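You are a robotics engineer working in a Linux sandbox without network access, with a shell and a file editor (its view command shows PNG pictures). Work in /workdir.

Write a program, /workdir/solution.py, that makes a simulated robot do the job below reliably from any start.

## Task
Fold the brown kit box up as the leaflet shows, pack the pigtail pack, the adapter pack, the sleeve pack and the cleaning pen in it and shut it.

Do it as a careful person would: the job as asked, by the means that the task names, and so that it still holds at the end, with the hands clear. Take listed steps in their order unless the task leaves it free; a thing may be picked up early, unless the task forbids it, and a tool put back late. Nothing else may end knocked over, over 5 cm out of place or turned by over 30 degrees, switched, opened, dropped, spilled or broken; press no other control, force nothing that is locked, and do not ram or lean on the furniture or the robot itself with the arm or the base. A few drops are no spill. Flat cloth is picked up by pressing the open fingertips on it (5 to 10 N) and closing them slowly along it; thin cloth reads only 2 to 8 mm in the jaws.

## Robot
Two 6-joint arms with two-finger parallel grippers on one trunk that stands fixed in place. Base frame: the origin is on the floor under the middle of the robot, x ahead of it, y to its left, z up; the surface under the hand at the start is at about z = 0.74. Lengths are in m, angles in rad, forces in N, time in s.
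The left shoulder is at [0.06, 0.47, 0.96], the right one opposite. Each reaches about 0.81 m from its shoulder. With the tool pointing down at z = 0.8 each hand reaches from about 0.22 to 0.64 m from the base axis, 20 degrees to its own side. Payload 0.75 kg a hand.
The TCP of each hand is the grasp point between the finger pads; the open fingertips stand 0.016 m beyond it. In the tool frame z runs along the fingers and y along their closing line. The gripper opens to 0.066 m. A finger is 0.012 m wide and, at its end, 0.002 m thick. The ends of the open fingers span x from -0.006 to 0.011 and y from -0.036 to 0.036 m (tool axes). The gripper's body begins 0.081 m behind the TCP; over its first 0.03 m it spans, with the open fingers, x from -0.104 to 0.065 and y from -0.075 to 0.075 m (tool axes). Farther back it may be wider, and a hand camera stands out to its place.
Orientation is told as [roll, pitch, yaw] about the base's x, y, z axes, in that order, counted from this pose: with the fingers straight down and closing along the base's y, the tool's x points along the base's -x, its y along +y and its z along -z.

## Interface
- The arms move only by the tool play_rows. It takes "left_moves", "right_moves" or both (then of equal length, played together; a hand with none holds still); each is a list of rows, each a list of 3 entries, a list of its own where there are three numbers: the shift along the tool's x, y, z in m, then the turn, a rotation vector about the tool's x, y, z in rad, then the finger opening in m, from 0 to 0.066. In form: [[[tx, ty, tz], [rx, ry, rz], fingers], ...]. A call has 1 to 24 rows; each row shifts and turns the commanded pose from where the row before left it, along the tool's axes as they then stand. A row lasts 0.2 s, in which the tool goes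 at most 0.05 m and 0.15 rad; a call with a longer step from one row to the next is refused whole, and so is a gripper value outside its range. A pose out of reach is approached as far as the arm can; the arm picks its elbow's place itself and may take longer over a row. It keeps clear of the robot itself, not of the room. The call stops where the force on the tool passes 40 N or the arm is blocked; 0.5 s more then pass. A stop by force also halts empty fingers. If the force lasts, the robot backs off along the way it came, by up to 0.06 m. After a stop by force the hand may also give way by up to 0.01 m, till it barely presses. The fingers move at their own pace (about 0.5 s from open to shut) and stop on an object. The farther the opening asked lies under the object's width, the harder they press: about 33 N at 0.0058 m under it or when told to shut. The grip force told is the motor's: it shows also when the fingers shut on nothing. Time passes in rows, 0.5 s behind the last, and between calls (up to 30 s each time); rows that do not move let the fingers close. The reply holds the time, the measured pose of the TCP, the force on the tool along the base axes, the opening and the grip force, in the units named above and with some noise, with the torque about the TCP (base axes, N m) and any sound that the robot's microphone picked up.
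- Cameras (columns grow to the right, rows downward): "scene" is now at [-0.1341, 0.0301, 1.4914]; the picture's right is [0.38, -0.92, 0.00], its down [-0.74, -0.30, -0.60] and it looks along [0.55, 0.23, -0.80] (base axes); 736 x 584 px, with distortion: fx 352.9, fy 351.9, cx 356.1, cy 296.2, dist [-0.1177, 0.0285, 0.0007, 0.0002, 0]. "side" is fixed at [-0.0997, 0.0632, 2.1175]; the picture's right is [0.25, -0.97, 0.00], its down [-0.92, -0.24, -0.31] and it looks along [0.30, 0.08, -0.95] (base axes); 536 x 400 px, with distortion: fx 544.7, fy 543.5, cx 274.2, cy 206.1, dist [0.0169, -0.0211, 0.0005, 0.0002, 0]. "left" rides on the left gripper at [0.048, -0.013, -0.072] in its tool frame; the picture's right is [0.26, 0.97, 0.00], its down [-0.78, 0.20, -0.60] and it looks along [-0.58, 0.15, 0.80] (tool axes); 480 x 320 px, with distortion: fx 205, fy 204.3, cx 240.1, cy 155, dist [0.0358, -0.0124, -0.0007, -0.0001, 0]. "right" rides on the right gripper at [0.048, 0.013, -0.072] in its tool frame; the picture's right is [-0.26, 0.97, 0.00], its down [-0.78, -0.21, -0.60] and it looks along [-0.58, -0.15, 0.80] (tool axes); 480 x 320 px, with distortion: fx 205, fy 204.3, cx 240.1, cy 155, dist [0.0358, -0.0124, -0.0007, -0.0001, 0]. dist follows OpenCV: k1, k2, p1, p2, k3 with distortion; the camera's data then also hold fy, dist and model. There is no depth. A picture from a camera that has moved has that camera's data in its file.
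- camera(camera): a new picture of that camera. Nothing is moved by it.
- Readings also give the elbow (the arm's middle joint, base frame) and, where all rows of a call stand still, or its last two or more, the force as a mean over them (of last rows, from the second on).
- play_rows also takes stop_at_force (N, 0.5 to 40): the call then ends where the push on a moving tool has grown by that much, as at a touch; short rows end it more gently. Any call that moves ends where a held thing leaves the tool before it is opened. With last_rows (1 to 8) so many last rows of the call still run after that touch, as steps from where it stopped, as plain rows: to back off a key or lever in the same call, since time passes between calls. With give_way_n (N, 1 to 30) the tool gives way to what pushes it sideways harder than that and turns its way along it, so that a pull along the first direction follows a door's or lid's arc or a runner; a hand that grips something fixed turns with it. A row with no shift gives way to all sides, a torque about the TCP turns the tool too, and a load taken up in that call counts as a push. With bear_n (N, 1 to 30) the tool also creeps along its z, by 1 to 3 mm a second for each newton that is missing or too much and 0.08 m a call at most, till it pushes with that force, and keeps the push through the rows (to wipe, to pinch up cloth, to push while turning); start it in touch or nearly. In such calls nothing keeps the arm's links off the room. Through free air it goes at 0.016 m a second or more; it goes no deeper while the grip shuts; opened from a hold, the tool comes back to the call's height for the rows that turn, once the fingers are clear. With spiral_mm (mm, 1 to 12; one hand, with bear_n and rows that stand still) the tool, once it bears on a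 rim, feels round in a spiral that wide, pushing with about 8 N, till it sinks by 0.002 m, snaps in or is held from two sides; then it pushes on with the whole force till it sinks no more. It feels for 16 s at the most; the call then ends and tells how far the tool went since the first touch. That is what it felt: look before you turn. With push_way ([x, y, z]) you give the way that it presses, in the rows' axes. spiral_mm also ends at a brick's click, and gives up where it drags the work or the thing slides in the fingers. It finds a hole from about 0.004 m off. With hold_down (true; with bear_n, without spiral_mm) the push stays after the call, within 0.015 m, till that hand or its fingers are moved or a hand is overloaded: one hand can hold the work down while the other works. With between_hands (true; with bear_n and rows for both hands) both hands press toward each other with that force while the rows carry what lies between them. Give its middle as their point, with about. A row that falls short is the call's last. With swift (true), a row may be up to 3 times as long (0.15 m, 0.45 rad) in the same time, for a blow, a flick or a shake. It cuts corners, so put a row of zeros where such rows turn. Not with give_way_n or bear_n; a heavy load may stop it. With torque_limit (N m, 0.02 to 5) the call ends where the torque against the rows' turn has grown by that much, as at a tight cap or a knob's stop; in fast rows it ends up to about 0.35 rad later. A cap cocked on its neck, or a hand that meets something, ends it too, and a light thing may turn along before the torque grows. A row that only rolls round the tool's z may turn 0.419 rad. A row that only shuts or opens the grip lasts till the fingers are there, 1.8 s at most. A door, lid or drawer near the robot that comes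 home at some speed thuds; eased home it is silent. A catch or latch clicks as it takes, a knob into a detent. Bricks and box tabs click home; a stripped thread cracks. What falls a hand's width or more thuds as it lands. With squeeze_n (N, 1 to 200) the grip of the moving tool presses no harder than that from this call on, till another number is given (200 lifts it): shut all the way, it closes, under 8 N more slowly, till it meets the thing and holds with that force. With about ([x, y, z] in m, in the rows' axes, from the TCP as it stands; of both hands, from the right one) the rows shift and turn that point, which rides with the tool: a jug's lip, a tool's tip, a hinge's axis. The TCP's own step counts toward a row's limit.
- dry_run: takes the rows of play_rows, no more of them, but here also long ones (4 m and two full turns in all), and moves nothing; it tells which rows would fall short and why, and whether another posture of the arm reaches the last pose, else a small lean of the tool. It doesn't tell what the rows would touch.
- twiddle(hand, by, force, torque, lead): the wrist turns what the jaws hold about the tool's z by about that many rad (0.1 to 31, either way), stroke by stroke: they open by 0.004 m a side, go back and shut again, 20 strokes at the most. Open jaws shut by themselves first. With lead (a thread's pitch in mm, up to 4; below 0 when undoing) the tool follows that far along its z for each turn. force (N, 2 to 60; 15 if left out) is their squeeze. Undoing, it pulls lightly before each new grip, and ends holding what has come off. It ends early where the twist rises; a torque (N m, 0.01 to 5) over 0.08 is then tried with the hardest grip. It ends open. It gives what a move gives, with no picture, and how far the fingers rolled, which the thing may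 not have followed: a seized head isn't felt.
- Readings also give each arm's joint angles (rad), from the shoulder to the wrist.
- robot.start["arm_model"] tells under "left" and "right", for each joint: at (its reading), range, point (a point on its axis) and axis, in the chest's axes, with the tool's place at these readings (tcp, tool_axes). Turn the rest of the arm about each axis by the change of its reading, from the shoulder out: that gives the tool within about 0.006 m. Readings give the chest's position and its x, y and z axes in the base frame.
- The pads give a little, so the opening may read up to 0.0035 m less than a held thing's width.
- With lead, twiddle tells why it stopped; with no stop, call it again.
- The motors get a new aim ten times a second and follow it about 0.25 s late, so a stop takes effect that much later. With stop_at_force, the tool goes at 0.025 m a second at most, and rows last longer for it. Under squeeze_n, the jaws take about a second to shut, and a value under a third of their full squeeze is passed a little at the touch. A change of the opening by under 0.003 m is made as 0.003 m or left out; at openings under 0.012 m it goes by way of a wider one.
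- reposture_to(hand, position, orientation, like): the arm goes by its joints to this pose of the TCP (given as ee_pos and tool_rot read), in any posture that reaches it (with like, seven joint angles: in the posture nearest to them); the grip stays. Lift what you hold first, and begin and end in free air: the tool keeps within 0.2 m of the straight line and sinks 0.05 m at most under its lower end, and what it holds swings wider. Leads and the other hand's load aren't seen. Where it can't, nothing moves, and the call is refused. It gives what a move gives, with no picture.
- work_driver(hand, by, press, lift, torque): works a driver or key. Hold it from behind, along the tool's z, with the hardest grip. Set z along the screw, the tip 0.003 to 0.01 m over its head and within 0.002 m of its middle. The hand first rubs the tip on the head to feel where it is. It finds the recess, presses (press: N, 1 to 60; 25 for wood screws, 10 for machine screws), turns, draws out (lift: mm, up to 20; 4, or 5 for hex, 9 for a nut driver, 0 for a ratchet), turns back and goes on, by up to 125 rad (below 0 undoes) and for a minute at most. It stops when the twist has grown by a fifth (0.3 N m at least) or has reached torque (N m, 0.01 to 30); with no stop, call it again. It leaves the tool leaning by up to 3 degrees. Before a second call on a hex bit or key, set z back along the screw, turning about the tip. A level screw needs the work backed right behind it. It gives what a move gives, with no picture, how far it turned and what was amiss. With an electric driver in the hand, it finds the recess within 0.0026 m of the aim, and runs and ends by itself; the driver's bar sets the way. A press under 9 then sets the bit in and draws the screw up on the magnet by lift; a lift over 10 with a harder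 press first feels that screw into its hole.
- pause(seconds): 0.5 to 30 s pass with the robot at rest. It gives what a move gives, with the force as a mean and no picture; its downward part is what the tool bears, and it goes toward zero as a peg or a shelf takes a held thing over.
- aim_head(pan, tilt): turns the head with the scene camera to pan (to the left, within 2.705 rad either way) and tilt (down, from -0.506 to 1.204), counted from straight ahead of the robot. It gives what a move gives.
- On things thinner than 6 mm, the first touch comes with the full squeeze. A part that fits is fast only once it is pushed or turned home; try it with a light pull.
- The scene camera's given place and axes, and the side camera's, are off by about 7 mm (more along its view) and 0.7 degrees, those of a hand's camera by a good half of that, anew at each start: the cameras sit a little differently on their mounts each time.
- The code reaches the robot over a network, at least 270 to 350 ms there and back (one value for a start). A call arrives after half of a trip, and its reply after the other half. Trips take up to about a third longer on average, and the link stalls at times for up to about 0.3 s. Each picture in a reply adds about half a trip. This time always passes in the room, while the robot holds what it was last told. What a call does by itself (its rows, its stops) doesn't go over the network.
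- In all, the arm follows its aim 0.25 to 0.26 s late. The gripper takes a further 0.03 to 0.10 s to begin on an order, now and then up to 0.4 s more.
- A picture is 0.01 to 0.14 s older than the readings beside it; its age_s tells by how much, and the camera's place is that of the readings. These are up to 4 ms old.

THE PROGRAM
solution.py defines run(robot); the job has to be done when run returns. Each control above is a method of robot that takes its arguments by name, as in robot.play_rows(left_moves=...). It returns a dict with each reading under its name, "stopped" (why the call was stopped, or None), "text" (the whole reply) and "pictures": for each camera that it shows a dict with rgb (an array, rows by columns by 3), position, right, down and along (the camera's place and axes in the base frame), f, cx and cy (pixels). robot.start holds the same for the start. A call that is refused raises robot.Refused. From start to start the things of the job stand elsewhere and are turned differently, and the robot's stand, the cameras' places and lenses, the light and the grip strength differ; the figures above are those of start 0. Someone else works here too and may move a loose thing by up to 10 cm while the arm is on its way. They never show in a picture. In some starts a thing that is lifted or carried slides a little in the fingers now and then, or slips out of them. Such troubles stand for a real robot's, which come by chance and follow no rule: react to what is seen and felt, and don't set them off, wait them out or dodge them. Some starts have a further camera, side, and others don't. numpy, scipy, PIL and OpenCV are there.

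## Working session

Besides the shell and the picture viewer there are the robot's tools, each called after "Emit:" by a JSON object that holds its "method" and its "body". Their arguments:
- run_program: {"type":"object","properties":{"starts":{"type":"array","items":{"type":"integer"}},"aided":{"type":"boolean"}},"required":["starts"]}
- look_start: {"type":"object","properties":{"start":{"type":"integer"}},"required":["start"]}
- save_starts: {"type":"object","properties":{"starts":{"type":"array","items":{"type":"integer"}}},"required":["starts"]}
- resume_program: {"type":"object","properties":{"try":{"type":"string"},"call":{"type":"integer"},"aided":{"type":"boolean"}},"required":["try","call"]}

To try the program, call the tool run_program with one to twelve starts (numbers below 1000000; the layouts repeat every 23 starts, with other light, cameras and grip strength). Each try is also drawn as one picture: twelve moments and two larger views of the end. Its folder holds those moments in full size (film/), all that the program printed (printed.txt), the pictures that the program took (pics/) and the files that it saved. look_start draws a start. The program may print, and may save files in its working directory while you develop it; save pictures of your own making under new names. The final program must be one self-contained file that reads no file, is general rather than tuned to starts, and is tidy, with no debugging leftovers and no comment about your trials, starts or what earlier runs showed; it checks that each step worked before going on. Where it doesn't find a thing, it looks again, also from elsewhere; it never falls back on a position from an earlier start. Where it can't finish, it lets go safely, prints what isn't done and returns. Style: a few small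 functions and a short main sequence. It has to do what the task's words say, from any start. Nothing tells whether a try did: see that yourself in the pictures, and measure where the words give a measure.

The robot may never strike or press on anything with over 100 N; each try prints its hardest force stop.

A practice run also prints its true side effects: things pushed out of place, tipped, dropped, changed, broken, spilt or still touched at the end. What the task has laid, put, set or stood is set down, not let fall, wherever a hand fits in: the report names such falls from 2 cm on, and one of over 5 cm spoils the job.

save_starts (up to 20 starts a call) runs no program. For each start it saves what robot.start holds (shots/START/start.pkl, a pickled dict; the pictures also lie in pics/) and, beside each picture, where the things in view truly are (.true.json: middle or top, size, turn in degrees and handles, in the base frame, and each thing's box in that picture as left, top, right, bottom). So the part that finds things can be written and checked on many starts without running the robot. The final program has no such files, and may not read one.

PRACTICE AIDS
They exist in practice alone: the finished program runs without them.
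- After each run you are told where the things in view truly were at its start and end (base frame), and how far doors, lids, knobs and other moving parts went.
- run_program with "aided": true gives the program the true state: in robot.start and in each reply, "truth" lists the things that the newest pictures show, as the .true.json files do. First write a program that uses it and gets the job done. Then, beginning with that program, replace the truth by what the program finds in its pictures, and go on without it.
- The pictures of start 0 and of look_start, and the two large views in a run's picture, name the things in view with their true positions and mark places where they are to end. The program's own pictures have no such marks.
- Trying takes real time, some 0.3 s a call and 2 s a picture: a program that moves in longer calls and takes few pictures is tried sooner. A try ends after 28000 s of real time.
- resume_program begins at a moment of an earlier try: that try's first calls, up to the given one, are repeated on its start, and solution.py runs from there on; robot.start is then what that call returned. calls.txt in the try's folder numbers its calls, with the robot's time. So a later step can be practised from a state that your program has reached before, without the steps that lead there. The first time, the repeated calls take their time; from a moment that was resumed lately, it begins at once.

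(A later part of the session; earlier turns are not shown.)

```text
truly, at the end (base frame, m): brown kit box middle [0.336, 0.199, 0.742], turned 0.0 degrees; brown kit box inside top [0.336, 0.201, 0.743], turned 0.0 degrees; adapter pack middle [0.346, -0.138, 0.751], turned -90.0 degrees; sleeve pack middle [0.54, -0.087, 0.749], turned 91.0 degrees; cleaning pen middle [0.266, -0.146, 0.749], turned 127.0 degrees; brown kit box inner wall middle [0.337, 0.022, 0.741], turned to 0.1 degrees (shut 90.0, open 0.0); brown kit box wall top middle [0.336, 0.051, 0.741], turned to -0.0 degrees (shut 90.0, open 0.0); brown kit box front wall middle [0.336, 0.081, 0.741], turned to -0.0 degrees (shut 90.0, open 0.0); brown kit box left front ear middle [0.218, 0.081, 0.742], turned to 0.0 degrees (shut 90.0, open 0.0); brown kit box right front ear middle [0.454, 0.083, 0.742], turned to 0.0 degrees (shut 90.0, open 0.0); brown kit box left side middle [0.217, 0.199, 0.742], turned to 0.0 degrees (shut 90.0, open 0.0); brown kit box right side middle [0.454, 0.2, 0.742], turned to 0.0 degrees (shut 90.0, open 0.0); brown kit box back wall middle [0.335, 0.318, 0.742], turned to 0.0 degrees (shut 90.0, open 0.0); brown kit box left back ear middle [0.217, 0.316, 0.742], turned to 0.0 degrees (shut 90.0, open 0.0); brown kit box right back ear middle [0.453, 0.318, 0.742], turned to 0.0 degrees (shut 90.0, open 0.0); brown kit box left lid wing middle [0.226, 0.434, 0.742], turned to 0.0 degrees (shut 90.0, open 0.0)
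truly, parts that move: brown kit box inner wall turns from 90 (shut) to 0 (open) degrees: -0 at the start, -0 to 0.1 on the way, 0.1 at the end; brown kit box wall top turns from 90 (shut) to 0 (open) degrees: -0 at the start, -0 to -0 on the way, -0 at the end; brown kit box right front ear turns from 90 (shut) to 0 (open) degrees: -0 at the start, -0 to -0 on the way, 0 at the end; brown kit box front wall turns from 90 (shut) to 0 (open) degrees: -0 at the start, -0 to -0 on the way, -0 at the end; brown kit box left front ear turns from 90 (shut) to 0 (open) degrees: -0 at the start, -0 to -0 on the way, 0 at the end; brown kit box right side turns from 90 (shut) to 0 (open) degrees: 0 at the start, 0 to 0 on the way, 0 at the end; brown kit box left side turns from 90 (shut) to 0 (open) degrees: 0 at the start, 0 to 0 on the way, 0 at the end; brown kit box back wall turns from 90 (shut) to 0 (open) degrees: -0 at the start, -0 to -0 on the way, 0 at the end
, key); save_rig(rig, key)
                         ~~~~~~~~^^^^^^^^^^
  File "solution.py", line 37, in save_rig
    pickle.dump(dict(arms=[dict(a.__dict__) for a in rig.arms], rest={k: v for k, v in rig.__dict__.items() if k not in ('robot', 'arms', 'left', 'right', 'seen')}), open(name + '.pkl', 'wb'))
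    ~~~~~~~~~~~^^^^^^^^^^^^^^^^^^^^^^^^^^^^^^^^^^^^^^^^^^^^^^^^^^^^^^^^^^^^^^^^^^^^^^^^^^^^^^^^^^^^^^^^^^^^^^^^^^^^^^^^^^^^^^^^^^^^^^^^^^^^^^^^^^^^^^^^^^^^^^^^^^^^^^^^^^^^^^^^^^^^^^^^^^^^^^^^^
_pickle.PicklingError: Can't pickle <class '<run_path>.Site'>: import of module '<run_path>' failed

start 111: the program ran to its end; ended at 143 s after 77 calls; force stops 0; side effects: kit box inner is still touched; picture: runs/112_start111/film.png
truly, at the start (base frame, m): brown kit box middle [0.372, 0.156, 0.741], turned 9.0 degrees; pigtail pack middle [0.601, -0.18, 0.75], turned -88.0 degrees; brown kit box inside top [0.371, 0.158, 0.743], turned 9.0 degrees; adapter pack middle [0.521, -0.093, 0.751], turned -91.0 degrees; sleeve pack middle [0.381, -0.24, 0.749], turned 167.0 degrees; cleaning pen middle [0.428, -0.13, 0.749], turned 6.0 degrees; brown kit box left side middle [0.255, 0.137, 0.741], turned to 0.0 degrees (shut 90.0, open 0.0); brown kit box front wall middle [0.391, 0.039, 0.741], turned to -0.0 degrees (shut 90.0, open 0.0); brown kit box left front ear middle [0.274, 0.021, 0.741], turned to -0.0 degrees (shut 90.0, open 0.0); brown kit box wall top middle [0.396, 0.01, 0.741], turned to -0.0 degrees (shut 90.0, open 0.0); brown kit box back wall middle [0.353, 0.273, 0.741], turned to -0.0 degrees (shut 90.0, open 0.0); brown kit box inner wall middle [0.4, -0.019, 0.741], turned to -0.0 degrees (shut 90.0, open 0.0); brown kit box left back ear middle [0.236, 0.253, 0.741], turned to 0.0 degrees (shut 90.0, open 0.0); brown kit box right side middle [0.488, 0.175, 0.741], turned to 0.0 degrees (shut 90.0, open 0.0); brown kit box right front ear middle [0.507, 0.059, 0.741], turned to -0.0 degrees (shut 90.0, open 0.0); brown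 kit box right back ear middle [0.469, 0.291, 0.741], turned to 0.0 degrees (shut 90.0, open 0.0)
truly, at the end (base frame, m): brown kit box middle [0.344, 0.193, 0.742], turned 1.0 degrees; pigtail pack middle [0.601, -0.18, 0.75], turned -88.0 degrees; brown kit box inside top [0.344, 0.195, 0.743], turned 1.0 degrees; adapter pack middle [0.302, -0.131, 0.751], turned -90.0 degrees; sleeve pack middle [0.381, -0.24, 0.749], turned 167.0 degrees; cleaning pen middle [0.428, -0.13, 0.749], turned 6.0 degrees; brown kit box inner wall middle [0.347, 0.016, 0.741], turned to 0.1 degrees (shut 90.0, open 0.0); brown kit box wall top middle [0.347, 0.045, 0.741], turned to -0.1 degrees (shut 90.0, open 0.0); brown kit box front wall middle [0.346, 0.075, 0.742], turned to -0.0 degrees (shut 90.0, open 0.0); brown kit box right front ear middle [0.464, 0.078, 0.742], turned to -0.0 degrees (shut 90.0, open 0.0); brown kit box left front ear middle [0.228, 0.074, 0.742], turned to 0.0 degrees (shut 90.0, open 0.0); brown kit box right side middle [0.462, 0.195, 0.742], turned to 0.0 degrees (shut 90.0, open 0.0); brown kit box left side middle [0.226, 0.191, 0.742], turned to 0.0 degrees (shut 90.0, open 0.0); brown kit box back wall middle [0.342, 0.312, 0.741], turned to 0.0 degrees (shut 90.0, open 0.0); brown kit box right back ear middle [0.46, 0.313, 0.742], turned to 0.0 degrees (shut 90.0, open 0.0); brown kit box left back ear middle [0.224, 0.309, 0.742], turned to 0.0 degrees (shut 90.0, open 0.0)
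truly, parts that move: brown kit box left side turns from 90 (shut) to 0 (open) degrees: 0 at the start, 0 to 0 on the way, 0 at the end; brown kit box front wall turns from 90 (shut) to 0 (open) degrees: -0 at the start, -0 to -0 on the way, -0 at the end; brown kit box left front ear turns from 90 (shut) to 0 (open) degrees: -0 at the start, -0 to -0 on the way, 0 at the end; brown kit box wall top turns from 90 (shut) to 0 (open) degrees: -0 at the start, -0.1 to -0 on the way, -0.1 at the end; brown kit box back wall turns from 90 (shut) to 0 (open) degrees: -0 at the start, -0 to -0 on the way, 0 at the end; brown kit box inner wall turns from 90 (shut) to 0 (open) degrees: -0 at the start, -0 to 0.1 on the way, 0.1 at the end; brown kit box left back ear turns from 90 (shut) to 0 (open) degrees: 0 at the start, 0 to 0 on the way, 0 at the end; brown kit box right side turns from 90 (shut) to 0 (open) degrees: 0 at the start, 0 to 0 on the way, 0 at the end
, key); save_rig(rig, key)
                         ~~~~~~~~^^^^^^^^^^
  File "solution.py", line 37, in save_rig
    pickle.dump(dict(arms=[dict(a.__dict__) for a in rig.arms], rest={k: v for k, v in rig.__dict__.items() if k not in ('robot', 'arms', 'left', 'right', 'seen')}), open(name + '.pkl', 'wb'))
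    ~~~~~~~~~~~^^^^^^^^^^^^^^^^^^^^^^^^^^^^^^^^^^^^^^^^^^^^^^^^^^^^^^^^^^^^^^^^^^^^^^^^^^^^^^^^^^^^^^^^^^^^^^^^^^^^^^^^^^^^^^^^^^^^^^^^^^^^^^^^^^^^^^^^^^^^^^^^^^^^^^^^^^^^^^^^^^^^^^^^^^^^^^^^^
_pickle.PicklingError: Can't pickle <class '<run_path>.Site'>: import of module '<run_path>' failed

start 112: the program ran to its end; ended at 167 s after 86 calls; force stops 0; side effects: kit box inner is still touched; picture: runs/112_start112/film.png
truly, at the start (base frame, m): brown kit box middle [0.302, 0.184, 0.741], turned 17.0 degrees; pigtail pack middle [0.436, -0.204, 0.75], turned 178.0 degrees; brown kit box inside top [0.301, 0.186, 0.743], turned 17.0 degrees; adapter pack middle [0.484, -0.047, 0.751], turned 163.0 degrees; sleeve pack middle [0.235, -0.113, 0.749], turned -51.0 degrees; cleaning pen middle [0.321, -0.085, 0.749], turned -51.0 degrees; brown kit box front wall middle [0.336, 0.071, 0.741], turned to -0.0 degrees (shut 90.0, open 0.0); brown kit box wall top middle [0.345, 0.043, 0.741], turned to -0.0 degrees (shut 90.0, open 0.0); brown kit box inner wall middle [0.354, 0.015, 0.741], turned to -0.0 degrees (shut 90.0, open 0.0); brown kit box right side middle [0.415, 0.219, 0.741], turned to 0.0 degrees (shut 90.0, open 0.0); brown kit box right front ear middle [0.449, 0.107, 0.741], turned to -0.0 degrees (shut 90.0, open 0.0); brown kit box left side middle [0.189, 0.15, 0.741], turned to 0.0 degrees (shut 90.0, open 0.0); brown kit box left front ear middle [0.223, 0.038, 0.741], turned to -0.0 degrees (shut 90.0, open 0.0); brown kit box back wall middle [0.267, 0.298, 0.741], turned to -0.0 degrees (shut 90.0, open 0.0); brown kit box right back ear middle [0.38, 0.331, 0.741], turned to 0.0 degrees (shut 90.0, open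 0.0); brown kit box left back ear middle [0.154, 0.262, 0.741], turned to 0.0 degrees (shut 90.0, open 0.0)
truly, at the end (base frame, m): brown kit box middle [0.335, 0.194, 0.742], turned -2.0 degrees; pigtail pack middle [0.436, -0.204, 0.75], turned 178.0 degrees; brown kit box inside top [0.335, 0.196, 0.743], turned -2.0 degrees; adapter pack middle [0.414, -0.128, 0.751], turned 177.0 degrees; sleeve pack middle [0.235, -0.113, 0.749], turned -51.0 degrees; cleaning pen middle [0.354, -0.175, 0.749], turned -58.0 degrees; brown kit box inner wall middle [0.329, 0.017, 0.741], turned to 0.1 degrees (shut 90.0, open 0.0); brown kit box wall top middle [0.33, 0.046, 0.741], turned to -0.1 degrees (shut 90.0, open 0.0); brown kit box front wall middle [0.331, 0.076, 0.742], turned to -0.0 degrees (shut 90.0, open 0.0); brown kit box left front ear middle [0.213, 0.081, 0.742], turned to 0.0 degrees (shut 90.0, open 0.0); brown kit box right front ear middle [0.449, 0.072, 0.742], turned to 0.0 degrees (shut 90.0, open 0.0); brown kit box left side middle [0.217, 0.199, 0.742], turned to 0.0 degrees (shut 90.0, open 0.0); brown kit box right side middle [0.453, 0.19, 0.742], turned to 0.0 degrees (shut 90.0, open 0.0); brown kit box back wall middle [0.339, 0.312, 0.741], turned to 0.0 degrees (shut 90.0, open 0.0); brown kit box left back ear middle [0.221, 0.316, 0.742], turned to 0.0 degrees (shut 90.0, open 0.0); brown kit box right back ear middle [0.457, 0.307, 0.742], turned to 0.1 degrees (shut 90.0, open 0.0)
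truly, parts that move: brown kit box front wall turns from 90 (shut) to 0 (open) degrees: -0 at the start, -0 to -0 on the way, -0 at the end; brown kit box wall top turns from 90 (shut) to 0 (open) degrees: -0 at the start, -0.1 to -0 on the way, -0.1 at the end; brown kit box inner wall turns from 90 (shut) to 0 (open) degrees: -0 at the start, -0 to 0.1 on the way, 0.1 at the end; brown kit box right side turns from 90 (shut) to 0 (open) degrees: 0 at the start, 0 to 0 on the way, 0 at the end; brown kit box right front ear turns from 90 (shut) to 0 (open) degrees: -0 at the start, -0 to -0 on the way, 0 at the end; brown kit box left side turns from 90 (shut) to 0 (open) degrees: 0 at the start, 0 to 0 on the way, 0 at the end; brown kit box left front ear turns from 90 (shut) to 0 (open) degrees: -0 at the start, -0 to -0 on the way, 0 at the end; brown kit box back wall turns from 90 (shut) to 0 (open) degrees: -0 at the start, -0 to -0 on the way, 0 at the end
, key); save_rig(rig, key)
                         ~~~~~~~~^^^^^^^^^^
  File "solution.py", line 37, in save_rig
    pickle.dump(dict(arms=[dict(a.__dict__) for a in rig.arms], rest={k: v for k, v in rig.__dict__.items() if k not in ('robot', 'arms', 'left', 'right', 'seen')}), open(name + '.pkl', 'wb'))
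    ~~~~~~~~~~~^^^^^^^^^^^^^^^^^^^^^^^^^^^^^^^^^^^^^^^^^^^^^^^^^^^^^^^^^^^^^^^^^^^^^^^^^^^^^^^^^^^^^^^^^^^^^^^^^^^^^^^^^^^^^^^^^^^^^^^^^^^^^^^^^^^^^^^^^^^^^^^^^^^^^^^^^^^^^^^^^^^^^^^^^^^^^^^^^
_pickle.PicklingError: Can't pickle <class '<run_path>.Site'>: import of module '<run_path>' failed

start 113: the program ran to its end; ended at 118 s after 61 calls; force stops 0; side effects: kit box inner is still touched; picture: runs/112_start113/film.png
truly, at the start (base frame, m): brown kit box middle [0.351, 0.105, 0.741], turned 30.0 degrees; pigtail pack middle [0.627, -0.14, 0.75], turned -125.0 degrees; brown kit box inside top [0.35, 0.106, 0.743], turned 30.0 degrees; adapter pack middle [0.491, -0.154, 0.751], turned -27.0 degrees; sleeve pack middle [0.238, -0.246, 0.749], turned 4.0 degrees; cleaning pen middle [0.375, -0.203, 0.749], turned 151.0 degrees; brown kit box left side middle [0.249, 0.045, 0.741], turned to 0.0 degrees (shut 90.0, open 0.0); brown kit box left front ear middle [0.308, -0.056, 0.741], turned to -0.0 degrees (shut 90.0, open 0.0); brown kit box left back ear middle [0.19, 0.147, 0.741], turned to 0.0 degrees (shut 90.0, open 0.0); brown kit box front wall middle [0.41, 0.002, 0.741], turned to -0.0 degrees (shut 90.0, open 0.0); brown kit box back wall middle [0.292, 0.207, 0.741], turned to -0.0 degrees (shut 90.0, open 0.0); brown kit box inner wall middle [0.44, -0.049, 0.741], turned to -0.0 degrees (shut 90.0, open 0.0); brown kit box wall top middle [0.425, -0.024, 0.741], turned to -0.0 degrees (shut 90.0, open 0.0); brown kit box right side middle [0.453, 0.164, 0.741], turned to 0.0 degrees (shut 90.0, open 0.0); brown kit box right front ear middle [0.512, 0.062, 0.741], turned to -0.0 degrees (shut 90.0, open 0.0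); brown kit box right back ear middle [0.394, 0.265, 0.741], turned to 0.0 degrees (shut 90.0, open 0.0)
truly, at the end (base frame, m): brown kit box middle [0.348, 0.189, 0.742], turned 1.0 degrees; pigtail pack middle [0.627, -0.14, 0.75], turned -125.0 degrees; brown kit box inside top [0.348, 0.19, 0.743], turned 1.0 degrees; adapter pack middle [0.491, -0.154, 0.751], turned -27.0 degrees; sleeve pack middle [0.238, -0.246, 0.749], turned 4.0 degrees; cleaning pen middle [0.375, -0.203, 0.749], turned 151.0 degrees; brown kit box inner wall middle [0.35, 0.011, 0.741], turned to 0.1 degrees (shut 90.0, open 0.0); brown kit box wall top middle [0.349, 0.04, 0.741], turned to -0.1 degrees (shut 90.0, open 0.0); brown kit box front wall middle [0.349, 0.07, 0.741], turned to -0.0 degrees (shut 90.0, open 0.0); brown kit box right front ear middle [0.467, 0.072, 0.742], turned to 0.0 degrees (shut 90.0, open 0.0); brown kit box left front ear middle [0.231, 0.07, 0.742], turned to 0.0 degrees (shut 90.0, open 0.0); brown kit box right side middle [0.466, 0.19, 0.742], turned to 0.0 degrees (shut 90.0, open 0.0); brown kit box left side middle [0.23, 0.187, 0.742], turned to 0.0 degrees (shut 90.0, open 0.0); brown kit box back wall middle [0.347, 0.307, 0.742], turned to 0.0 degrees (shut 90.0, open 0.0); brown kit box right back ear middle [0.465, 0.307, 0.742], turned to 0.0 degrees (shut 90.0, open 0.0); brown kit box left back ear middle [0.229, 0.305, 0.742], turned to 0.0 degrees (shut 90.0, open 0.0)
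truly, parts that move: brown kit box left side turns from 90 (shut) to 0 (open) degrees: 0 at the start, 0 to 0 on the way, 0 at the end; brown kit box left front ear turns from 90 (shut) to 0 (open) degrees: -0 at the start, -0 to -0 on the way, 0 at the end; brown kit box left back ear turns from 90 (shut) to 0 (open) degrees: 0 at the start, 0 to 0 on the way, 0 at the end; brown kit box front wall turns from 90 (shut) to 0 (open) degrees: -0 at the start, -0 to -0 on the way, -0 at the end; brown kit box back wall turns from 90 (shut) to 0 (open) degrees: -0 at the start, -0 to -0 on the way, 0 at the end; brown kit box inner wall turns from 90 (shut) to 0 (open) degrees: -0 at the start, -0 to 0.1 on the way, 0.1 at the end; brown kit box wall top turns from 90 (shut) to 0 (open) degrees: -0 at the start, -0.1 to -0 on the way, -0.1 at the end; brown kit box right side turns from 90 (shut) to 0 (open) degrees: 0 at the start, 0 to 0 on the way, 0 at the end
, key); save_rig(rig, key)
                         ~~~~~~~~^^^^^^^^^^
  File "solution.py", line 37, in save_rig
    pickle.dump(dict(arms=[dict(a.__dict__) for a in rig.arms], rest={k: v for k, v in rig.__dict__.items() if k not in ('robot', 'arms', 'left', 'right', 'seen')}), open(name + '.pkl', 'wb'))
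    ~~~~~~~~~~~^^^^^^^^^^^^^^^^^^^^^^^^^^^^^^^^^^^^^^^^^^^^^^^^^^^^^^^^^^^^^^^^^^^^^^^^^^^^^^^^^^^^^^^^^^^^^^^^^^^^^^^^^^^^^^^^^^^^^^^^^^^^^^^^^^^^^^^^^^^^^^^^^^^^^^^^^^^^^^^^^^^^^^^^^^^^^^^^^
_pickle.PicklingError: Can't pickle <class '<run_path>.Site'>: import of module '<run_path>' failed

start 92: the program ran to its end; ended at 184 s after 98 calls; force stops 0; side effects: kit box inner is still touched; picture: runs/112_start92/film.png
truly, at the start (base frame, m): brown kit box middle [0.378, 0.22, 0.741], turned -21.0 degrees; pigtail pack middle [0.481, -0.012, 0.75], turned -12.0 degrees; brown kit box inside top [0.379, 0.221, 0.743], turned -21.0 degrees; adapter pack middle [0.443, -0.102, 0.751], turned 118.0 degrees; sleeve pack middle [0.244, -0.035, 0.749], turned -13.0 degrees; cleaning pen middle [0.29, -0.108, 0.749], turned 3.0 degrees; brown kit box left side middle [0.267, 0.262, 0.741], turned to 0.0 degrees (shut 90.0, open 0.0); brown kit box inner wall middle [0.315, 0.054, 0.741], turned to -0.0 degrees (shut 90.0, open 0.0); brown kit box back wall middle [0.42, 0.33, 0.741], turned to -0.0 degrees (shut 90.0, open 0.0); brown kit box front wall middle [0.336, 0.109, 0.741], turned to -0.0 degrees (shut 90.0, open 0.0); brown kit box left back ear middle [0.31, 0.372, 0.741], turned to 0.0 degrees (shut 90.0, open 0.0); brown kit box wall top middle [0.325, 0.081, 0.741], turned to -0.0 degrees (shut 90.0, open 0.0); brown kit box left front ear middle [0.226, 0.152, 0.741], turned to -0.0 degrees (shut 90.0, open 0.0); brown kit box right side middle [0.488, 0.178, 0.741], turned to 0.0 degrees (shut 90.0, open 0.0); brown kit box right back ear middle [0.53, 0.287, 0.741], turned to 0.0 degrees (shut 90.0, open 0.0); brown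 kit box right front ear middle [0.446, 0.068, 0.741], turned to -0.0 degrees (shut 90.0, open 0.0)
truly, at the end (base frame, m): brown kit box middle [0.347, 0.202, 0.742], turned -3.0 degrees; pigtail pack middle [0.376, -0.155, 0.75], turned -43.0 degrees; brown kit box inside top [0.347, 0.203, 0.743], turned -3.0 degrees; adapter pack middle [0.443, -0.102, 0.751], turned 118.0 degrees; sleeve pack middle [0.529, -0.113, 0.749], turned -90.0 degrees; cleaning pen middle [0.29, -0.108, 0.749], turned 3.0 degrees; brown kit box inner wall middle [0.338, 0.024, 0.741], turned to 0.1 degrees (shut 90.0, open 0.0); brown kit box wall top middle [0.339, 0.054, 0.741], turned to -0.1 degrees (shut 90.0, open 0.0); brown kit box front wall middle [0.341, 0.084, 0.741], turned to -0.0 degrees (shut 90.0, open 0.0); brown kit box left front ear middle [0.223, 0.09, 0.742], turned to 0.0 degrees (shut 90.0, open 0.0); brown kit box right front ear middle [0.459, 0.078, 0.742], turned to 0.0 degrees (shut 90.0, open 0.0); brown kit box left side middle [0.229, 0.208, 0.742], turned to 0.0 degrees (shut 90.0, open 0.0); brown kit box right side middle [0.465, 0.195, 0.742], turned to 0.0 degrees (shut 90.0, open 0.0); brown kit box back wall middle [0.353, 0.32, 0.741], turned to -0.0 degrees (shut 90.0, open 0.0); brown kit box left back ear middle [0.235, 0.325, 0.742], turned to 0.0 degrees (shut 90.0, open 0.0); brown kit box right back ear middle [0.471, 0.313, 0.742], turned to 0.0 degrees (shut 90.0, open 0.0)
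truly, parts that move: brown kit box left side turns from 90 (shut) to 0 (open) degrees: 0 at the start, 0 to 0 on the way, 0 at the end; brown kit box inner wall turns from 90 (shut) to 0 (open) degrees: -0 at the start, -0 to 0.1 on the way, 0.1 at the end; brown kit box back wall turns from 90 (shut) to 0 (open) degrees: -0 at the start, -0 to -0 on the way, -0 at the end; brown kit box front wall turns from 90 (shut) to 0 (open) degrees: -0 at the start, -0 to -0 on the way, -0 at the end; brown kit box left back ear turns from 90 (shut) to 0 (open) degrees: 0 at the start, 0 to 0 on the way, 0 at the end; brown kit box wall top turns from 90 (shut) to 0 (open) degrees: -0 at the start, -0.1 to -0 on the way, -0.1 at the end; brown kit box left front ear turns from 90 (shut) to 0 (open) degrees: -0 at the start, -0 to -0 on the way, 0 at the end; brown kit box right side turns from 90 (shut) to 0 (open) degrees: 0 at the start, 0 to 0 on the way, 0 at the end
, key); save_rig(rig, key)
                         ~~~~~~~~^^^^^^^^^^
  File "solution.py", line 37, in save_rig
    pickle.dump(dict(arms=[dict(a.__dict__) for a in rig.arms], rest={k: v for k, v in rig.__dict__.items() if k not in ('robot', 'arms', 'left', 'right', 'seen')}), open(name + '.pkl', 'wb'))
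    ~~~~~~~~~~~^^^^^^^^^^^^^^^^^^^^^^^^^^^^^^^^^^^^^^^^^^^^^^^^^^^^^^^^^^^^^^^^^^^^^^^^^^^^^^^^^^^^^^^^^^^^^^^^^^^^^^^^^^^^^^^^^^^^^^^^^^^^^^^^^^^^^^^^^^^^^^^^^^^^^^^^^^^^^^^^^^^^^^^^^^^^^^^^^
_pickle.PicklingError: Can't pickle <class '<run_path>.Site'>: import of module '<run_path>' failed
```

```bash
cd /workdir; sed -i "s/('robot', 'arms', 'left', 'right', 'seen')/('robot', 'arms', 'left', 'right', 'seen', 'site', 'holder')/" src/05_debug.py; ./mk.py; python3 -m pyflakes solution.py 2>/dev/null | head; grep -n "pickle.dump" solution.py | cut -c1-260; rm -rf runs/112_*/film runs/112_*/pics; df -h /workdir | tail -1
```

```text
13:def keep(name, o): pickle.dump(plain(o), open(name + '.pkl', 'wb'))
37:    pickle.dump(dict(arms=[dict(a.__dict__) for a in rig.arms], rest={k: v for k, v in rig.__dict__.items() if k not in ('robot', 'arms', 'left', 'right', 'seen', 'site', 'holder')}), open(name + '.pkl', 'wb'))
50:        pickle.dump(dict(box=rig.box, t=rig.reply['time_s'], stopped=rig.reply['stopped'], text=rig.reply['text'], options=options, n={k: len(v) for k, v in rows.items()}, arms={a.name: dict(q=a.q, bias=a.bias, aim=a.aim, slack=a.slack, push=a.push, command
54:        pickle.dump(dict(t=getattr(rig, 'reply', {}).get('time_s'), key=int(view.rgb.sum()), box=rig.box, folds=dict(rig.folds), truth=reply.get('truth'), arm=view.arm.name if view.arm else None, pose=view.pose, leaflet=rig.leaflet), f)
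/dev/vda        252G  5.5G   76G   7% /
```

Emit:
{"method": "run_program", "body": {"starts": [93,97,99,107,111,112], "aided": true}}

```text
start 93: the program ran to its end; ended at 1521 s after 828 calls; force stops 1, the hardest at 40 N; side effects: none; picture: runs/113_start93/film.png
truly, at the start (base frame, m): brown kit box middle [0.419, 0.138, 0.741], turned -15.0 degrees; pigtail pack middle [0.556, -0.209, 0.75], turned 132.0 degrees; brown kit box inside top [0.42, 0.14, 0.743], turned -15.0 degrees; adapter pack middle [0.514, -0.115, 0.751], turned -15.0 degrees; sleeve pack middle [0.373, -0.144, 0.749], turned -89.0 degrees; cleaning pen middle [0.264, -0.143, 0.749], turned -105.0 degrees; brown kit box front wall middle [0.389, 0.024, 0.741], turned to -0.0 degrees (shut 90.0, open 0.0); brown kit box left front ear middle [0.275, 0.055, 0.741], turned to -0.0 degrees (shut 90.0, open 0.0); brown kit box left side middle [0.305, 0.169, 0.741], turned to 0.0 degrees (shut 90.0, open 0.0); brown kit box inner wall middle [0.374, -0.033, 0.741], turned to -0.0 degrees (shut 90.0, open 0.0); brown kit box wall top middle [0.381, -0.005, 0.741], turned to -0.0 degrees (shut 90.0, open 0.0); brown kit box right front ear middle [0.503, -0.005, 0.741], turned to -0.0 degrees (shut 90.0, open 0.0); brown kit box right side middle [0.534, 0.108, 0.741], turned to 0.0 degrees (shut 90.0, open 0.0); brown kit box back wall middle [0.449, 0.253, 0.741], turned to -0.0 degrees (shut 90.0, open 0.0); brown kit box left back ear middle [0.335, 0.282, 0.741], turned to 0.0 degrees (shut 90.0, open 0.0); brown kit box right back ear middle [0.563, 0.222, 0.741], turned to 0.0 degrees (shut 90.0, open 0.0)
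truly, at the end (base frame, m): brown kit box middle [0.37, -0.105, 0.741], turned 1.0 degrees; pigtail pack middle [0.335, -0.13, 0.753], turned 88.0 degrees; brown kit box inside top [0.37, -0.104, 0.743], turned 1.0 degrees; adapter pack middle [0.33, -0.055, 0.754], turned 90.0 degrees; sleeve pack middle [0.414, -0.134, 0.752], turned -90.0 degrees; cleaning pen middle [0.38, -0.065, 0.752], turned 90.0 degrees; brown kit box wall top middle [0.371, -0.194, 0.795], turned to 90.3 degrees (shut 90.0, open 0.0); brown kit box left front ear middle [0.308, -0.195, 0.768], turned to 89.6 degrees (shut 90.0, open 0.0); brown kit box front wall middle [0.371, -0.197, 0.768], turned to 89.5 degrees (shut 90.0, open 0.0); brown kit box inner wall middle [0.371, -0.19, 0.768], turned to 88.9 degrees (shut 90.0, open 0.0); brown kit box lid flap middle [0.371, -0.186, 0.77], turned to 86.7 degrees (shut 90.0, open 0.0); brown kit box right front ear middle [0.433, -0.193, 0.768], turned to 89.6 degrees (shut 90.0, open 0.0); brown kit box left lid wing middle [0.285, -0.103, 0.773], turned to 96.5 degrees (shut 90.0, open 0.0); brown kit box left side middle [0.278, -0.106, 0.768], turned to 89.4 degrees (shut 90.0, open 0.0); brown kit box lid middle [0.37, -0.098, 0.793], turned to 93.0 degrees (shut 90.0, open 0.0); brown kit box right lid wing middle [0.455, -0.1, 0.773], turned to 95.9 degrees (shut 90.0, open 0.0)
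truly, parts that move: brown kit box front wall turns from 90 (shut) to 0 (open) degrees: -0 at the start, -0 to 93.9 on the way, 89.5 at the end; brown kit box left front ear turns from 90 (shut) to 0 (open) degrees: -0 at the start, -0 to 120.8 on the way, 89.6 at the end; brown kit box left side turns from 90 (shut) to 0 (open) degrees: 0 at the start, 0 to 130.9 on the way, 89.4 at the end; brown kit box inner wall turns from 90 (shut) to 0 (open) degrees: -0 at the start, -0.1 to 110.3 on the way, 88.9 at the end; brown kit box wall top turns from 90 (shut) to 0 (open) degrees: -0 at the start, -0.2 to 94 on the way, 90.3 at the end; brown kit box right front ear turns from 90 (shut) to 0 (open) degrees: -0 at the start, -0 to 118.1 on the way, 89.6 at the end; brown kit box right side turns from 90 (shut) to 0 (open) degrees: 0 at the start, 0 to 126.9 on the way, 89.4 at the end; brown kit box back wall turns from 90 (shut) to 0 (open) degrees: -0 at the start, -2.2 to 90.5 on the way, 87.7 at the end
Could not fold the near wing: the left hand was stopped: None.
Could not fold the near wing: the left hand was stopped: None.
done

start 97: the program ran to its end; ended at 1085 s after 635 calls; force stops 1, the hardest at 40 N; side effects: none; picture: runs/113_start97/film.png
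truly, at the start (base frame, m): brown kit box middle [0.323, 0.049, 0.741], turned -24.0 degrees; pigtail pack middle [0.492, -0.231, 0.75], turned -60.0 degrees; brown kit box inside top [0.323, 0.051, 0.743], turned -24.0 degrees; adapter pack middle [0.229, -0.307, 0.751], turned -36.0 degrees; sleeve pack middle [0.379, -0.345, 0.749], turned 175.0 degrees; cleaning pen middle [0.367, -0.213, 0.749], turned 2.0 degrees; brown kit box front wall middle [0.274, -0.058, 0.741], turned to -0.0 degrees (shut 90.0, open 0.0); brown kit box wall top middle [0.262, -0.086, 0.741], turned to -0.0 degrees (shut 90.0, open 0.0); brown kit box inner wall middle [0.25, -0.112, 0.741], turned to -0.0 degrees (shut 90.0, open 0.0); brown kit box left side middle [0.215, 0.098, 0.741], turned to 0.0 degrees (shut 90.0, open 0.0); brown kit box right front ear middle [0.382, -0.106, 0.741], turned to -0.0 degrees (shut 90.0, open 0.0); brown kit box right side middle [0.43, 0.001, 0.741], turned to 0.0 degrees (shut 90.0, open 0.0); brown kit box back wall middle [0.371, 0.157, 0.741], turned to -0.0 degrees (shut 90.0, open 0.0); brown kit box left back ear middle [0.263, 0.205, 0.741], turned to 0.0 degrees (shut 90.0, open 0.0); brown kit box right back ear middle [0.479, 0.108, 0.741], turned to 0.0 degrees (shut 90.0, open 0.0); brown kit box lid middle [0.418, 0.26, 0.741], turned to 0.0 degrees (shut 90.0, open 0.0)
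truly, at the end (base frame, m): brown kit box middle [0.372, -0.105, 0.741], turned -2.0 degrees; pigtail pack middle [0.334, -0.128, 0.753], turned -93.0 degrees; brown kit box inside top [0.372, -0.104, 0.743], turned -2.0 degrees; adapter pack middle [0.339, -0.057, 0.754], turned -89.0 degrees; sleeve pack middle [0.409, -0.137, 0.752], turned 87.0 degrees; cleaning pen middle [0.381, -0.066, 0.752], turned 87.0 degrees; brown kit box wall top middle [0.37, -0.194, 0.794], turned to 92.0 degrees (shut 90.0, open 0.0); brown kit box front wall middle [0.369, -0.197, 0.768], turned to 89.5 degrees (shut 90.0, open 0.0); brown kit box lid flap middle [0.37, -0.186, 0.773], turned to 87.4 degrees (shut 90.0, open 0.0); brown kit box inner wall middle [0.37, -0.19, 0.768], turned to 87.2 degrees (shut 90.0, open 0.0); brown kit box right front ear middle [0.432, -0.196, 0.768], turned to 89.6 degrees (shut 90.0, open 0.0); brown kit box left lid wing middle [0.288, -0.099, 0.774], turned to 96.4 degrees (shut 90.0, open 0.0); brown kit box lid middle [0.372, -0.098, 0.795], turned to 92.3 degrees (shut 90.0, open 0.0); brown kit box left side middle [0.28, -0.103, 0.768], turned to 89.4 degrees (shut 90.0, open 0.0); brown kit box right lid wing middle [0.457, -0.104, 0.774], turned to 96.0 degrees (shut 90.0, open 0.0)
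truly, parts that move: brown kit box front wall turns from 90 (shut) to 0 (open) degrees: -0 at the start, -0.1 to 91.5 on the way, 89.5 at the end; brown kit box wall top turns from 90 (shut) to 0 (open) degrees: -0 at the start, -0.1 to 112.6 on the way, 92 at the end; brown kit box inner wall turns from 90 (shut) to 0 (open) degrees: -0 at the start, -0.3 to 109.9 on the way, 87.2 at the end; brown kit box left side turns from 90 (shut) to 0 (open) degrees: 0 at the start, 0 to 133.1 on the way, 89.4 at the end; brown kit box right front ear turns from 90 (shut) to 0 (open) degrees: -0 at the start, -0 to 114.7 on the way, 89.6 at the end; brown kit box right side turns from 90 (shut) to 0 (open) degrees: 0 at the start, 0 to 127.4 on the way, 89.4 at the end; brown kit box back wall turns from 90 (shut) to 0 (open) degrees: -0 at the start, -0.4 to 90.5 on the way, 87.6 at the end; brown kit box left back ear turns from 90 (shut) to 0 (open) degrees: 0 at the start, 0 to 171.9 on the way, 89.5 at the end
done

start 99: the program ran to its end; ended at 1182 s after 668 calls; force stops 0; side effects: none; picture: runs/113_start99/film.png
truly, at the start (base frame, m): brown kit box middle [0.398, 0.134, 0.741], turned 4.0 degrees; pigtail pack middle [0.546, -0.128, 0.75], turned 83.0 degrees; brown kit box inside top [0.397, 0.136, 0.743], turned 4.0 degrees; adapter pack middle [0.391, -0.225, 0.751], turned 18.0 degrees; sleeve pack middle [0.463, -0.126, 0.749], turned 102.0 degrees; cleaning pen middle [0.319, -0.105, 0.749], turned -67.0 degrees; brown kit box left side middle [0.28, 0.125, 0.741], turned to 0.0 degrees (shut 90.0, open 0.0); brown kit box left front ear middle [0.289, 0.008, 0.741], turned to -0.0 degrees (shut 90.0, open 0.0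); brown kit box front wall middle [0.407, 0.016, 0.741], turned to -0.0 degrees (shut 90.0, open 0.0); brown kit box wall top middle [0.409, -0.013, 0.741], turned to -0.0 degrees (shut 90.0, open 0.0); brown kit box inner wall middle [0.411, -0.043, 0.741], turned to -0.0 degrees (shut 90.0, open 0.0); brown kit box left back ear middle [0.271, 0.242, 0.741], turned to 0.0 degrees (shut 90.0, open 0.0); brown kit box back wall middle [0.388, 0.252, 0.741], turned to -0.0 degrees (shut 90.0, open 0.0); brown kit box right side middle [0.515, 0.144, 0.741], turned to 0.0 degrees (shut 90.0, open 0.0); brown kit box right front ear middle [0.524, 0.026, 0.741], turned to -0.0 degrees (shut 90.0, open 0.0); brown kit box right back ear middle [0.506, 0.261, 0.741], turned to 0.0 degrees (shut 90.0, open 0.0)
truly, at the end (base frame, m): brown kit box middle [0.374, -0.104, 0.741], turned 3.0 degrees; pigtail pack middle [0.336, -0.134, 0.753], turned 94.0 degrees; brown kit box inside top [0.374, -0.102, 0.743], turned 3.0 degrees; adapter pack middle [0.336, -0.059, 0.754], turned 92.0 degrees; sleeve pack middle [0.411, -0.133, 0.752], turned 93.0 degrees; cleaning pen middle [0.381, -0.08, 0.752], turned -87.0 degrees; brown kit box wall top middle [0.379, -0.192, 0.795], turned to 80.1 degrees (shut 90.0, open 0.0); brown kit box left front ear middle [0.317, -0.195, 0.768], turned to 89.6 degrees (shut 90.0, open 0.0); brown kit box front wall middle [0.379, -0.195, 0.768], turned to 89.5 degrees (shut 90.0, open 0.0); brown kit box lid flap middle [0.379, -0.184, 0.773], turned to 87.6 degrees (shut 90.0, open 0.0); brown kit box inner wall middle [0.379, -0.188, 0.77], turned to 99.0 degrees (shut 90.0, open 0.0); brown kit box left lid wing middle [0.289, -0.105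, 0.774], turned to 96.7 degrees (shut 90.0, open 0.0); brown kit box right front ear middle [0.442, -0.188, 0.768], turned to 89.6 degrees (shut 90.0, open 0.0); brown kit box left side middle [0.282, -0.109, 0.768], turned to 89.3 degrees (shut 90.0, open 0.0); brown kit box lid middle [0.374, -0.096, 0.795], turned to 92.1 degrees (shut 90.0, open 0.0)
truly, parts that move: brown kit box left side turns from 90 (shut) to 0 (open) degrees: 0 at the start, 0 to 132.8 on the way, 89.3 at the end; brown kit box left front ear turns from 90 (shut) to 0 (open) degrees: -0 at the start, -0 to 120.4 on the way, 89.6 at the end; brown kit box front wall turns from 90 (shut) to 0 (open) degrees: -0 at the start, -0.6 to 94.1 on the way, 89.5 at the end; brown kit box wall top turns from 90 (shut) to 0 (open) degrees: -0 at the start, -0.1 to 92.6 on the way, 80.1 at the end; brown kit box inner wall turns from 90 (shut) to 0 (open) degrees: -0 at the start, -0.2 to 111 on the way, 99 at the end; brown kit box left back ear turns from 90 (shut) to 0 (open) degrees: 0 at the start, 0 to 171.7 on the way, 89.8 at the end; brown kit box back wall turns from 90 (shut) to 0 (open) degrees: -0 at the start, -1.1 to 90.5 on the way, 87.7 at the end; brown kit box right side turns from 90 (shut) to 0 (open) degrees: 0 at the start, 0 to 127.1 on the way, 89.3 at the end
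done

start 107: the program ran to its end; ended at 1183 s after 686 calls; force stops 1, the hardest at 40 N; side effects: none; picture: runs/113_start107/film.png
truly, at the start (base frame, m): brown kit box middle [0.378, 0.188, 0.741], turned 29.0 degrees; pigtail pack middle [0.578, -0.051, 0.75], turned -79.0 degrees; brown kit box inside top [0.377, 0.19, 0.743], turned 29.0 degrees; adapter pack middle [0.428, -0.15, 0.751], turned -95.0 degrees; sleeve pack middle [0.339, -0.142, 0.749], turned -64.0 degrees; cleaning pen middle [0.248, -0.008, 0.749], turned 79.0 degrees; brown kit box back wall middle [0.321, 0.292, 0.741], turned to -0.0 degrees (shut 90.0, open 0.0); brown kit box left side middle [0.274, 0.131, 0.741], turned to 0.0 degrees (shut 90.0, open 0.0); brown kit box right side middle [0.482, 0.245, 0.741], turned to 0.0 degrees (shut 90.0, open 0.0); brown kit box left front ear middle [0.331, 0.028, 0.741], turned to -0.0 degrees (shut 90.0, open 0.0); brown kit box left back ear middle [0.218, 0.234, 0.741], turned to 0.0 degrees (shut 90.0, open 0.0); brown kit box front wall middle [0.435, 0.084, 0.741], turned to -0.0 degrees (shut 90.0, open 0.0); brown kit box right back ear middle [0.425, 0.348, 0.741], turned to 0.0 degrees (shut 90.0, open 0.0); brown kit box wall top middle [0.449, 0.058, 0.741], turned to -0.0 degrees (shut 90.0, open 0.0); brown kit box right front ear middle [0.538, 0.142, 0.741], turned to -0.0 degrees (shut 90.0, open 0.0); brown kit box inner wall middle [0.463, 0.033, 0.741], turned to -0.0 degrees (shut 90.0, open 0.0)
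truly, at the end (base frame, m): brown kit box middle [0.372, -0.107, 0.741], turned -1.0 degrees; pigtail pack middle [0.328, -0.13, 0.753], turned -95.0 degrees; brown kit box inside top [0.372, -0.105, 0.743], turned -1.0 degrees; adapter pack middle [0.341, -0.059, 0.754], turned -92.0 degrees; sleeve pack middle [0.41, -0.139, 0.752], turned -93.0 degrees; cleaning pen middle [0.382, -0.069, 0.752], turned 88.0 degrees; brown kit box wall top middle [0.37, -0.196, 0.794], turned to 94.2 degrees (shut 90.0, open 0.0); brown kit box left front ear middle [0.308, -0.194, 0.768], turned to 89.6 degrees (shut 90.0, open 0.0); brown kit box front wall middle [0.37, -0.199, 0.768], turned to 89.5 degrees (shut 90.0, open 0.0); brown kit box lid flap middle [0.37, -0.187, 0.772], turned to 87.3 degrees (shut 90.0, open 0.0); brown kit box inner wall middle [0.37, -0.192, 0.768], turned to 85.1 degrees (shut 90.0, open 0.0); brown kit box right front ear middle [0.432, -0.197, 0.768], turned to 89.6 degrees (shut 90.0, open 0.0); brown kit box left lid wing middle [0.287, -0.102, 0.774], turned to 96.2 degrees (shut 90.0, open 0.0); brown kit box left side middle [0.28, -0.105, 0.768], turned to 89.7 degrees (shut 90.0, open 0.0); brown kit box lid middle [0.372, -0.1, 0.794], turned to 92.4 degrees (shut 90.0, open 0.0)
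truly, parts that move: brown kit box back wall turns from 90 (shut) to 0 (open) degrees: -0 at the start, -0.4 to 90.5 on the way, 87.6 at the end; brown kit box left side turns from 90 (shut) to 0 (open) degrees: 0 at the start, 0 to 132.3 on the way, 89.7 at the end; brown kit box right side turns from 90 (shut) to 0 (open) degrees: 0 at the start, 0 to 122.8 on the way, 89.7 at the end; brown kit box left front ear turns from 90 (shut) to 0 (open) degrees: -0 at the start, -0.1 to 121.9 on the way, 89.6 at the end; brown kit box left back ear turns from 90 (shut) to 0 (open) degrees: 0 at the start, 0 to 169 on the way, 89.5 at the end; brown kit box front wall turns from 90 (shut) to 0 (open) degrees: -0 at the start, -0.9 to 93.6 on the way, 89.5 at the end; brown kit box right back ear turns from 90 (shut) to 0 (open) degrees: 0 at the start, 0 to 170.9 on the way, 89.5 at the end; brown kit box wall top turns from 90 (shut) to 0 (open) degrees: -0 at the start, -0.2 to 109.5 on the way, 94.2 at the end
done

start 111: the program ran to its end; ended at 1176 s after 672 calls; force stops 1, the hardest at 40 N; side effects: none; picture: runs/113_start111/film.png
truly, at the start (base frame, m): brown kit box middle [0.372, 0.156, 0.741], turned 9.0 degrees; pigtail pack middle [0.601, -0.18, 0.75], turned -88.0 degrees; brown kit box inside top [0.371, 0.158, 0.743], turned 9.0 degrees; adapter pack middle [0.521, -0.093, 0.751], turned -91.0 degrees; sleeve pack middle [0.381, -0.24, 0.749], turned 167.0 degrees; cleaning pen middle [0.428, -0.13, 0.749], turned 6.0 degrees; brown kit box left side middle [0.255, 0.137, 0.741], turned to 0.0 degrees (shut 90.0, open 0.0); brown kit box front wall middle [0.391, 0.039, 0.741], turned to -0.0 degrees (shut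 90.0, open 0.0); brown kit box left front ear middle [0.274, 0.021, 0.741], turned to -0.0 degrees (shut 90.0, open 0.0); brown kit box wall top middle [0.396, 0.01, 0.741], turned to -0.0 degrees (shut 90.0, open 0.0); brown kit box back wall middle [0.353, 0.273, 0.741], turned to -0.0 degrees (shut 90.0, open 0.0); brown kit box inner wall middle [0.4, -0.019, 0.741], turned to -0.0 degrees (shut 90.0, open 0.0); brown kit box left back ear middle [0.236, 0.253, 0.741], turned to 0.0 degrees (shut 90.0, open 0.0); brown kit box right side middle [0.488, 0.175, 0.741], turned to 0.0 degrees (shut 90.0, open 0.0); brown kit box right front ear middle [0.507, 0.059, 0.741], turned to -0.0 degrees (shut 90.0, open 0.0); brown kit box right back ear middle [0.469, 0.291, 0.741], turned to 0.0 degrees (shut 90.0, open 0.0)
truly, at the end (base frame, m): brown kit box middle [0.377, -0.104, 0.741], turned 0.0 degrees; pigtail pack middle [0.338, -0.135, 0.753], turned -91.0 degrees; brown kit box inside top [0.377, -0.103, 0.743], turned 0.0 degrees; adapter pack middle [0.339, -0.051, 0.754], turned -93.0 degrees; sleeve pack middle [0.415, -0.136, 0.752], turned 88.0 degrees; cleaning pen middle [0.386, -0.064, 0.752], turned 89.0 degrees; brown kit box wall top middle [0.376, -0.193, 0.794], turned to 90.6 degrees (shut 90.0, open 0.0); brown kit box left front ear middle [0.314, -0.193, 0.768], turned to 89.6 degrees (shut 90.0, open 0.0); brown kit box front wall middle [0.376, -0.196, 0.768], turned to 89.5 degrees (shut 90.0, open 0.0); brown kit box lid flap middle [0.376, -0.185, 0.773], turned to 87.4 degrees (shut 90.0, open 0.0); brown kit box inner wall middle [0.376, -0.189, 0.768], turned to 88.6 degrees (shut 90.0, open 0.0); brown kit box right front ear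 middle [0.439, -0.193, 0.768], turned to 89.6 degrees (shut 90.0, open 0.0); brown kit box left lid wing middle [0.292, -0.101, 0.774], turned to 96.4 degrees (shut 90.0, open 0.0); brown kit box left side middle [0.285, -0.104, 0.768], turned to 89.3 degrees (shut 90.0, open 0.0); brown kit box lid middle [0.377, -0.097, 0.795], turned to 92.3 degrees (shut 90.0, open 0.0); brown kit box right lid wing middle [0.461, -0.101, 0.774], turned to 96.3 degrees (shut 90.0, open 0.0)
truly, parts that move: brown kit box left side turns from 90 (shut) to 0 (open) degrees: 0 at the start, 0 to 134.7 on the way, 89.3 at the end; brown kit box front wall turns from 90 (shut) to 0 (open) degrees: -0 at the start, -0.5 to 91.3 on the way, 89.5 at the end; brown kit box left front ear turns from 90 (shut) to 0 (open) degrees: -0 at the start, -1 to 114.5 on the way, 89.6 at the end; brown kit box wall top turns from 90 (shut) to 0 (open) degrees: -0 at the start, -0.4 to 98.2 on the way, 90.6 at the end; brown kit box back wall turns from 90 (shut) to 0 (open) degrees: -0 at the start, -2.8 to 90.5 on the way, 87.6 at the end; brown kit box inner wall turns from 90 (shut) to 0 (open) degrees: -0 at the start, -0.2 to 109.6 on the way, 88.6 at the end; brown kit box left back ear turns from 90 (shut) to 0 (open) degrees: 0 at the start, -1 to 166.9 on the way, 89.5 at the end; brown kit box right side turns from 90 (shut) to 0 (open) degrees: 0 at the start, 0 to 125 on the way, 89.3 at the end
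done

start 112: the program ran to its end; ended at 854 s after 470 calls; force stops 0; side effects: none; picture: runs/113_start112/film.png
truly, at the start (base frame, m): brown kit box middle [0.302, 0.184, 0.741], turned 17.0 degrees; pigtail pack middle [0.436, -0.204, 0.75], turned 178.0 degrees; brown kit box inside top [0.301, 0.186, 0.743], turned 17.0 degrees; adapter pack middle [0.484, -0.047, 0.751], turned 163.0 degrees; sleeve pack middle [0.235, -0.113, 0.749], turned -51.0 degrees; cleaning pen middle [0.321, -0.085, 0.749], turned -51.0 degrees; brown kit box front wall middle [0.336, 0.071, 0.741], turned to -0.0 degrees (shut 90.0, open 0.0); brown kit box wall top middle [0.345, 0.043, 0.741], turned to -0.0 degrees (shut 90.0, open 0.0); brown kit box inner wall middle [0.354, 0.015, 0.741], turned to -0.0 degrees (shut 90.0, open 0.0); brown kit box right side middle [0.415, 0.219, 0.741], turned to 0.0 degrees (shut 90.0, open 0.0); brown kit box right front ear middle [0.449, 0.107, 0.741], turned to -0.0 degrees (shut 90.0, open 0.0); brown kit box left side middle [0.189, 0.15, 0.741], turned to 0.0 degrees (shut 90.0, open 0.0); brown kit box left front ear middle [0.223, 0.038, 0.741], turned to -0.0 degrees (shut 90.0, open 0.0); brown kit box back wall middle [0.267, 0.298, 0.741], turned to -0.0 degrees (shut 90.0, open 0.0); brown kit box right back ear middle [0.38, 0.331, 0.741], turned to 0.0 degrees (shut 90.0, open 0.0); brown kit box left back ear middle [0.154, 0.262, 0.741], turned to 0.0 degrees (shut 90.0, open 0.0)
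truly, at the end (base frame, m): brown kit box middle [0.373, 0.214, 0.742], turned -4.0 degrees; pigtail pack middle [0.436, -0.204, 0.75], turned 178.0 degrees; brown kit box inside top [0.374, 0.216, 0.743], turned -4.0 degrees; adapter pack middle [0.387, -0.127, 0.751], turned 179.0 degrees; sleeve pack middle [0.235, -0.113, 0.749], turned -51.0 degrees; cleaning pen middle [0.32, -0.15, 0.749], turned -53.0 degrees; brown kit box left back ear middle [0.265, 0.34, 0.742], turned to 0.0 degrees (shut 90.0, open 0.0); brown kit box left lid wing middle [0.284, 0.457, 0.742], turned to 0.1 degrees (shut 90.0, open 0.0); brown kit box back wall middle [0.382, 0.332, 0.742], turned to -0.0 degrees (shut 90.0, open 0.0); brown kit box left side middle [0.256, 0.223, 0.742], turned to 0.0 degrees (shut 90.0, open 0.0); brown kit box lid middle [0.391, 0.445, 0.741], turned to 0.0 degrees (shut 90.0, open 0.0); brown kit box right back ear middle [0.484, 0.324, 0.766], turned to 0.1 degrees (shut 90.0, open 0.0); brown kit box right side middle [0.475, 0.206, 0.766], turned to 66.2 degrees (shut 90.0, open 0.0); brown kit box lid flap middle [0.399, 0.553, 0.742], turned to 0.0 degrees (shut 90.0, open 0.0); brown kit box left front ear middle [0.247, 0.106, 0.742], turned to 0.1 degrees (shut 90.0, open 0.0); brown kit box right lid wing middle [0.499, 0.44, 0.742], turned to 0.1 degrees (shut 90.0, open 0.0)
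truly, parts that move: brown kit box front wall turns from 90 (shut) to 0 (open) degrees: -0 at the start, -0 to 0.1 on the way, 0 at the end; brown kit box wall top turns from 90 (shut) to 0 (open) degrees: -0 at the start, -0.1 to -0 on the way, -0.1 at the end; brown kit box inner wall turns from 90 (shut) to 0 (open) degrees: -0 at the start, -0 to 0.1 on the way, 0 at the end; brown kit box right side turns from 90 (shut) to 0 (open) degrees: 0 at the start, 0 to 125 on the way, 66.2 at the end; brown kit box right front ear turns from 90 (shut) to 0 (open) degrees: -0 at the start, -0 to 4.6 on the way, 1 at the end; brown kit box left side turns from 90 (shut) to 0 (open) degrees: 0 at the start, -0.1 to 0.1 on the way, 0 at the end; brown kit box left front ear turns from 90 (shut) to 0 (open) degrees: -0 at the start, -0 to 0.1 on the way, 0.1 at the end; brown kit box back wall turns from 90 (shut) to 0 (open) degrees: -0 at the start, -0 to -0 on the way, -0 at the end
Could not raise the near side: the near side could not be lifted.
Could not raise the near side: the left hand was stopped: None.
Could not raise the near side: the near side could not be lifted.
Could not raise the near side: the box could not be slid.
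NOT DONE near_side
```

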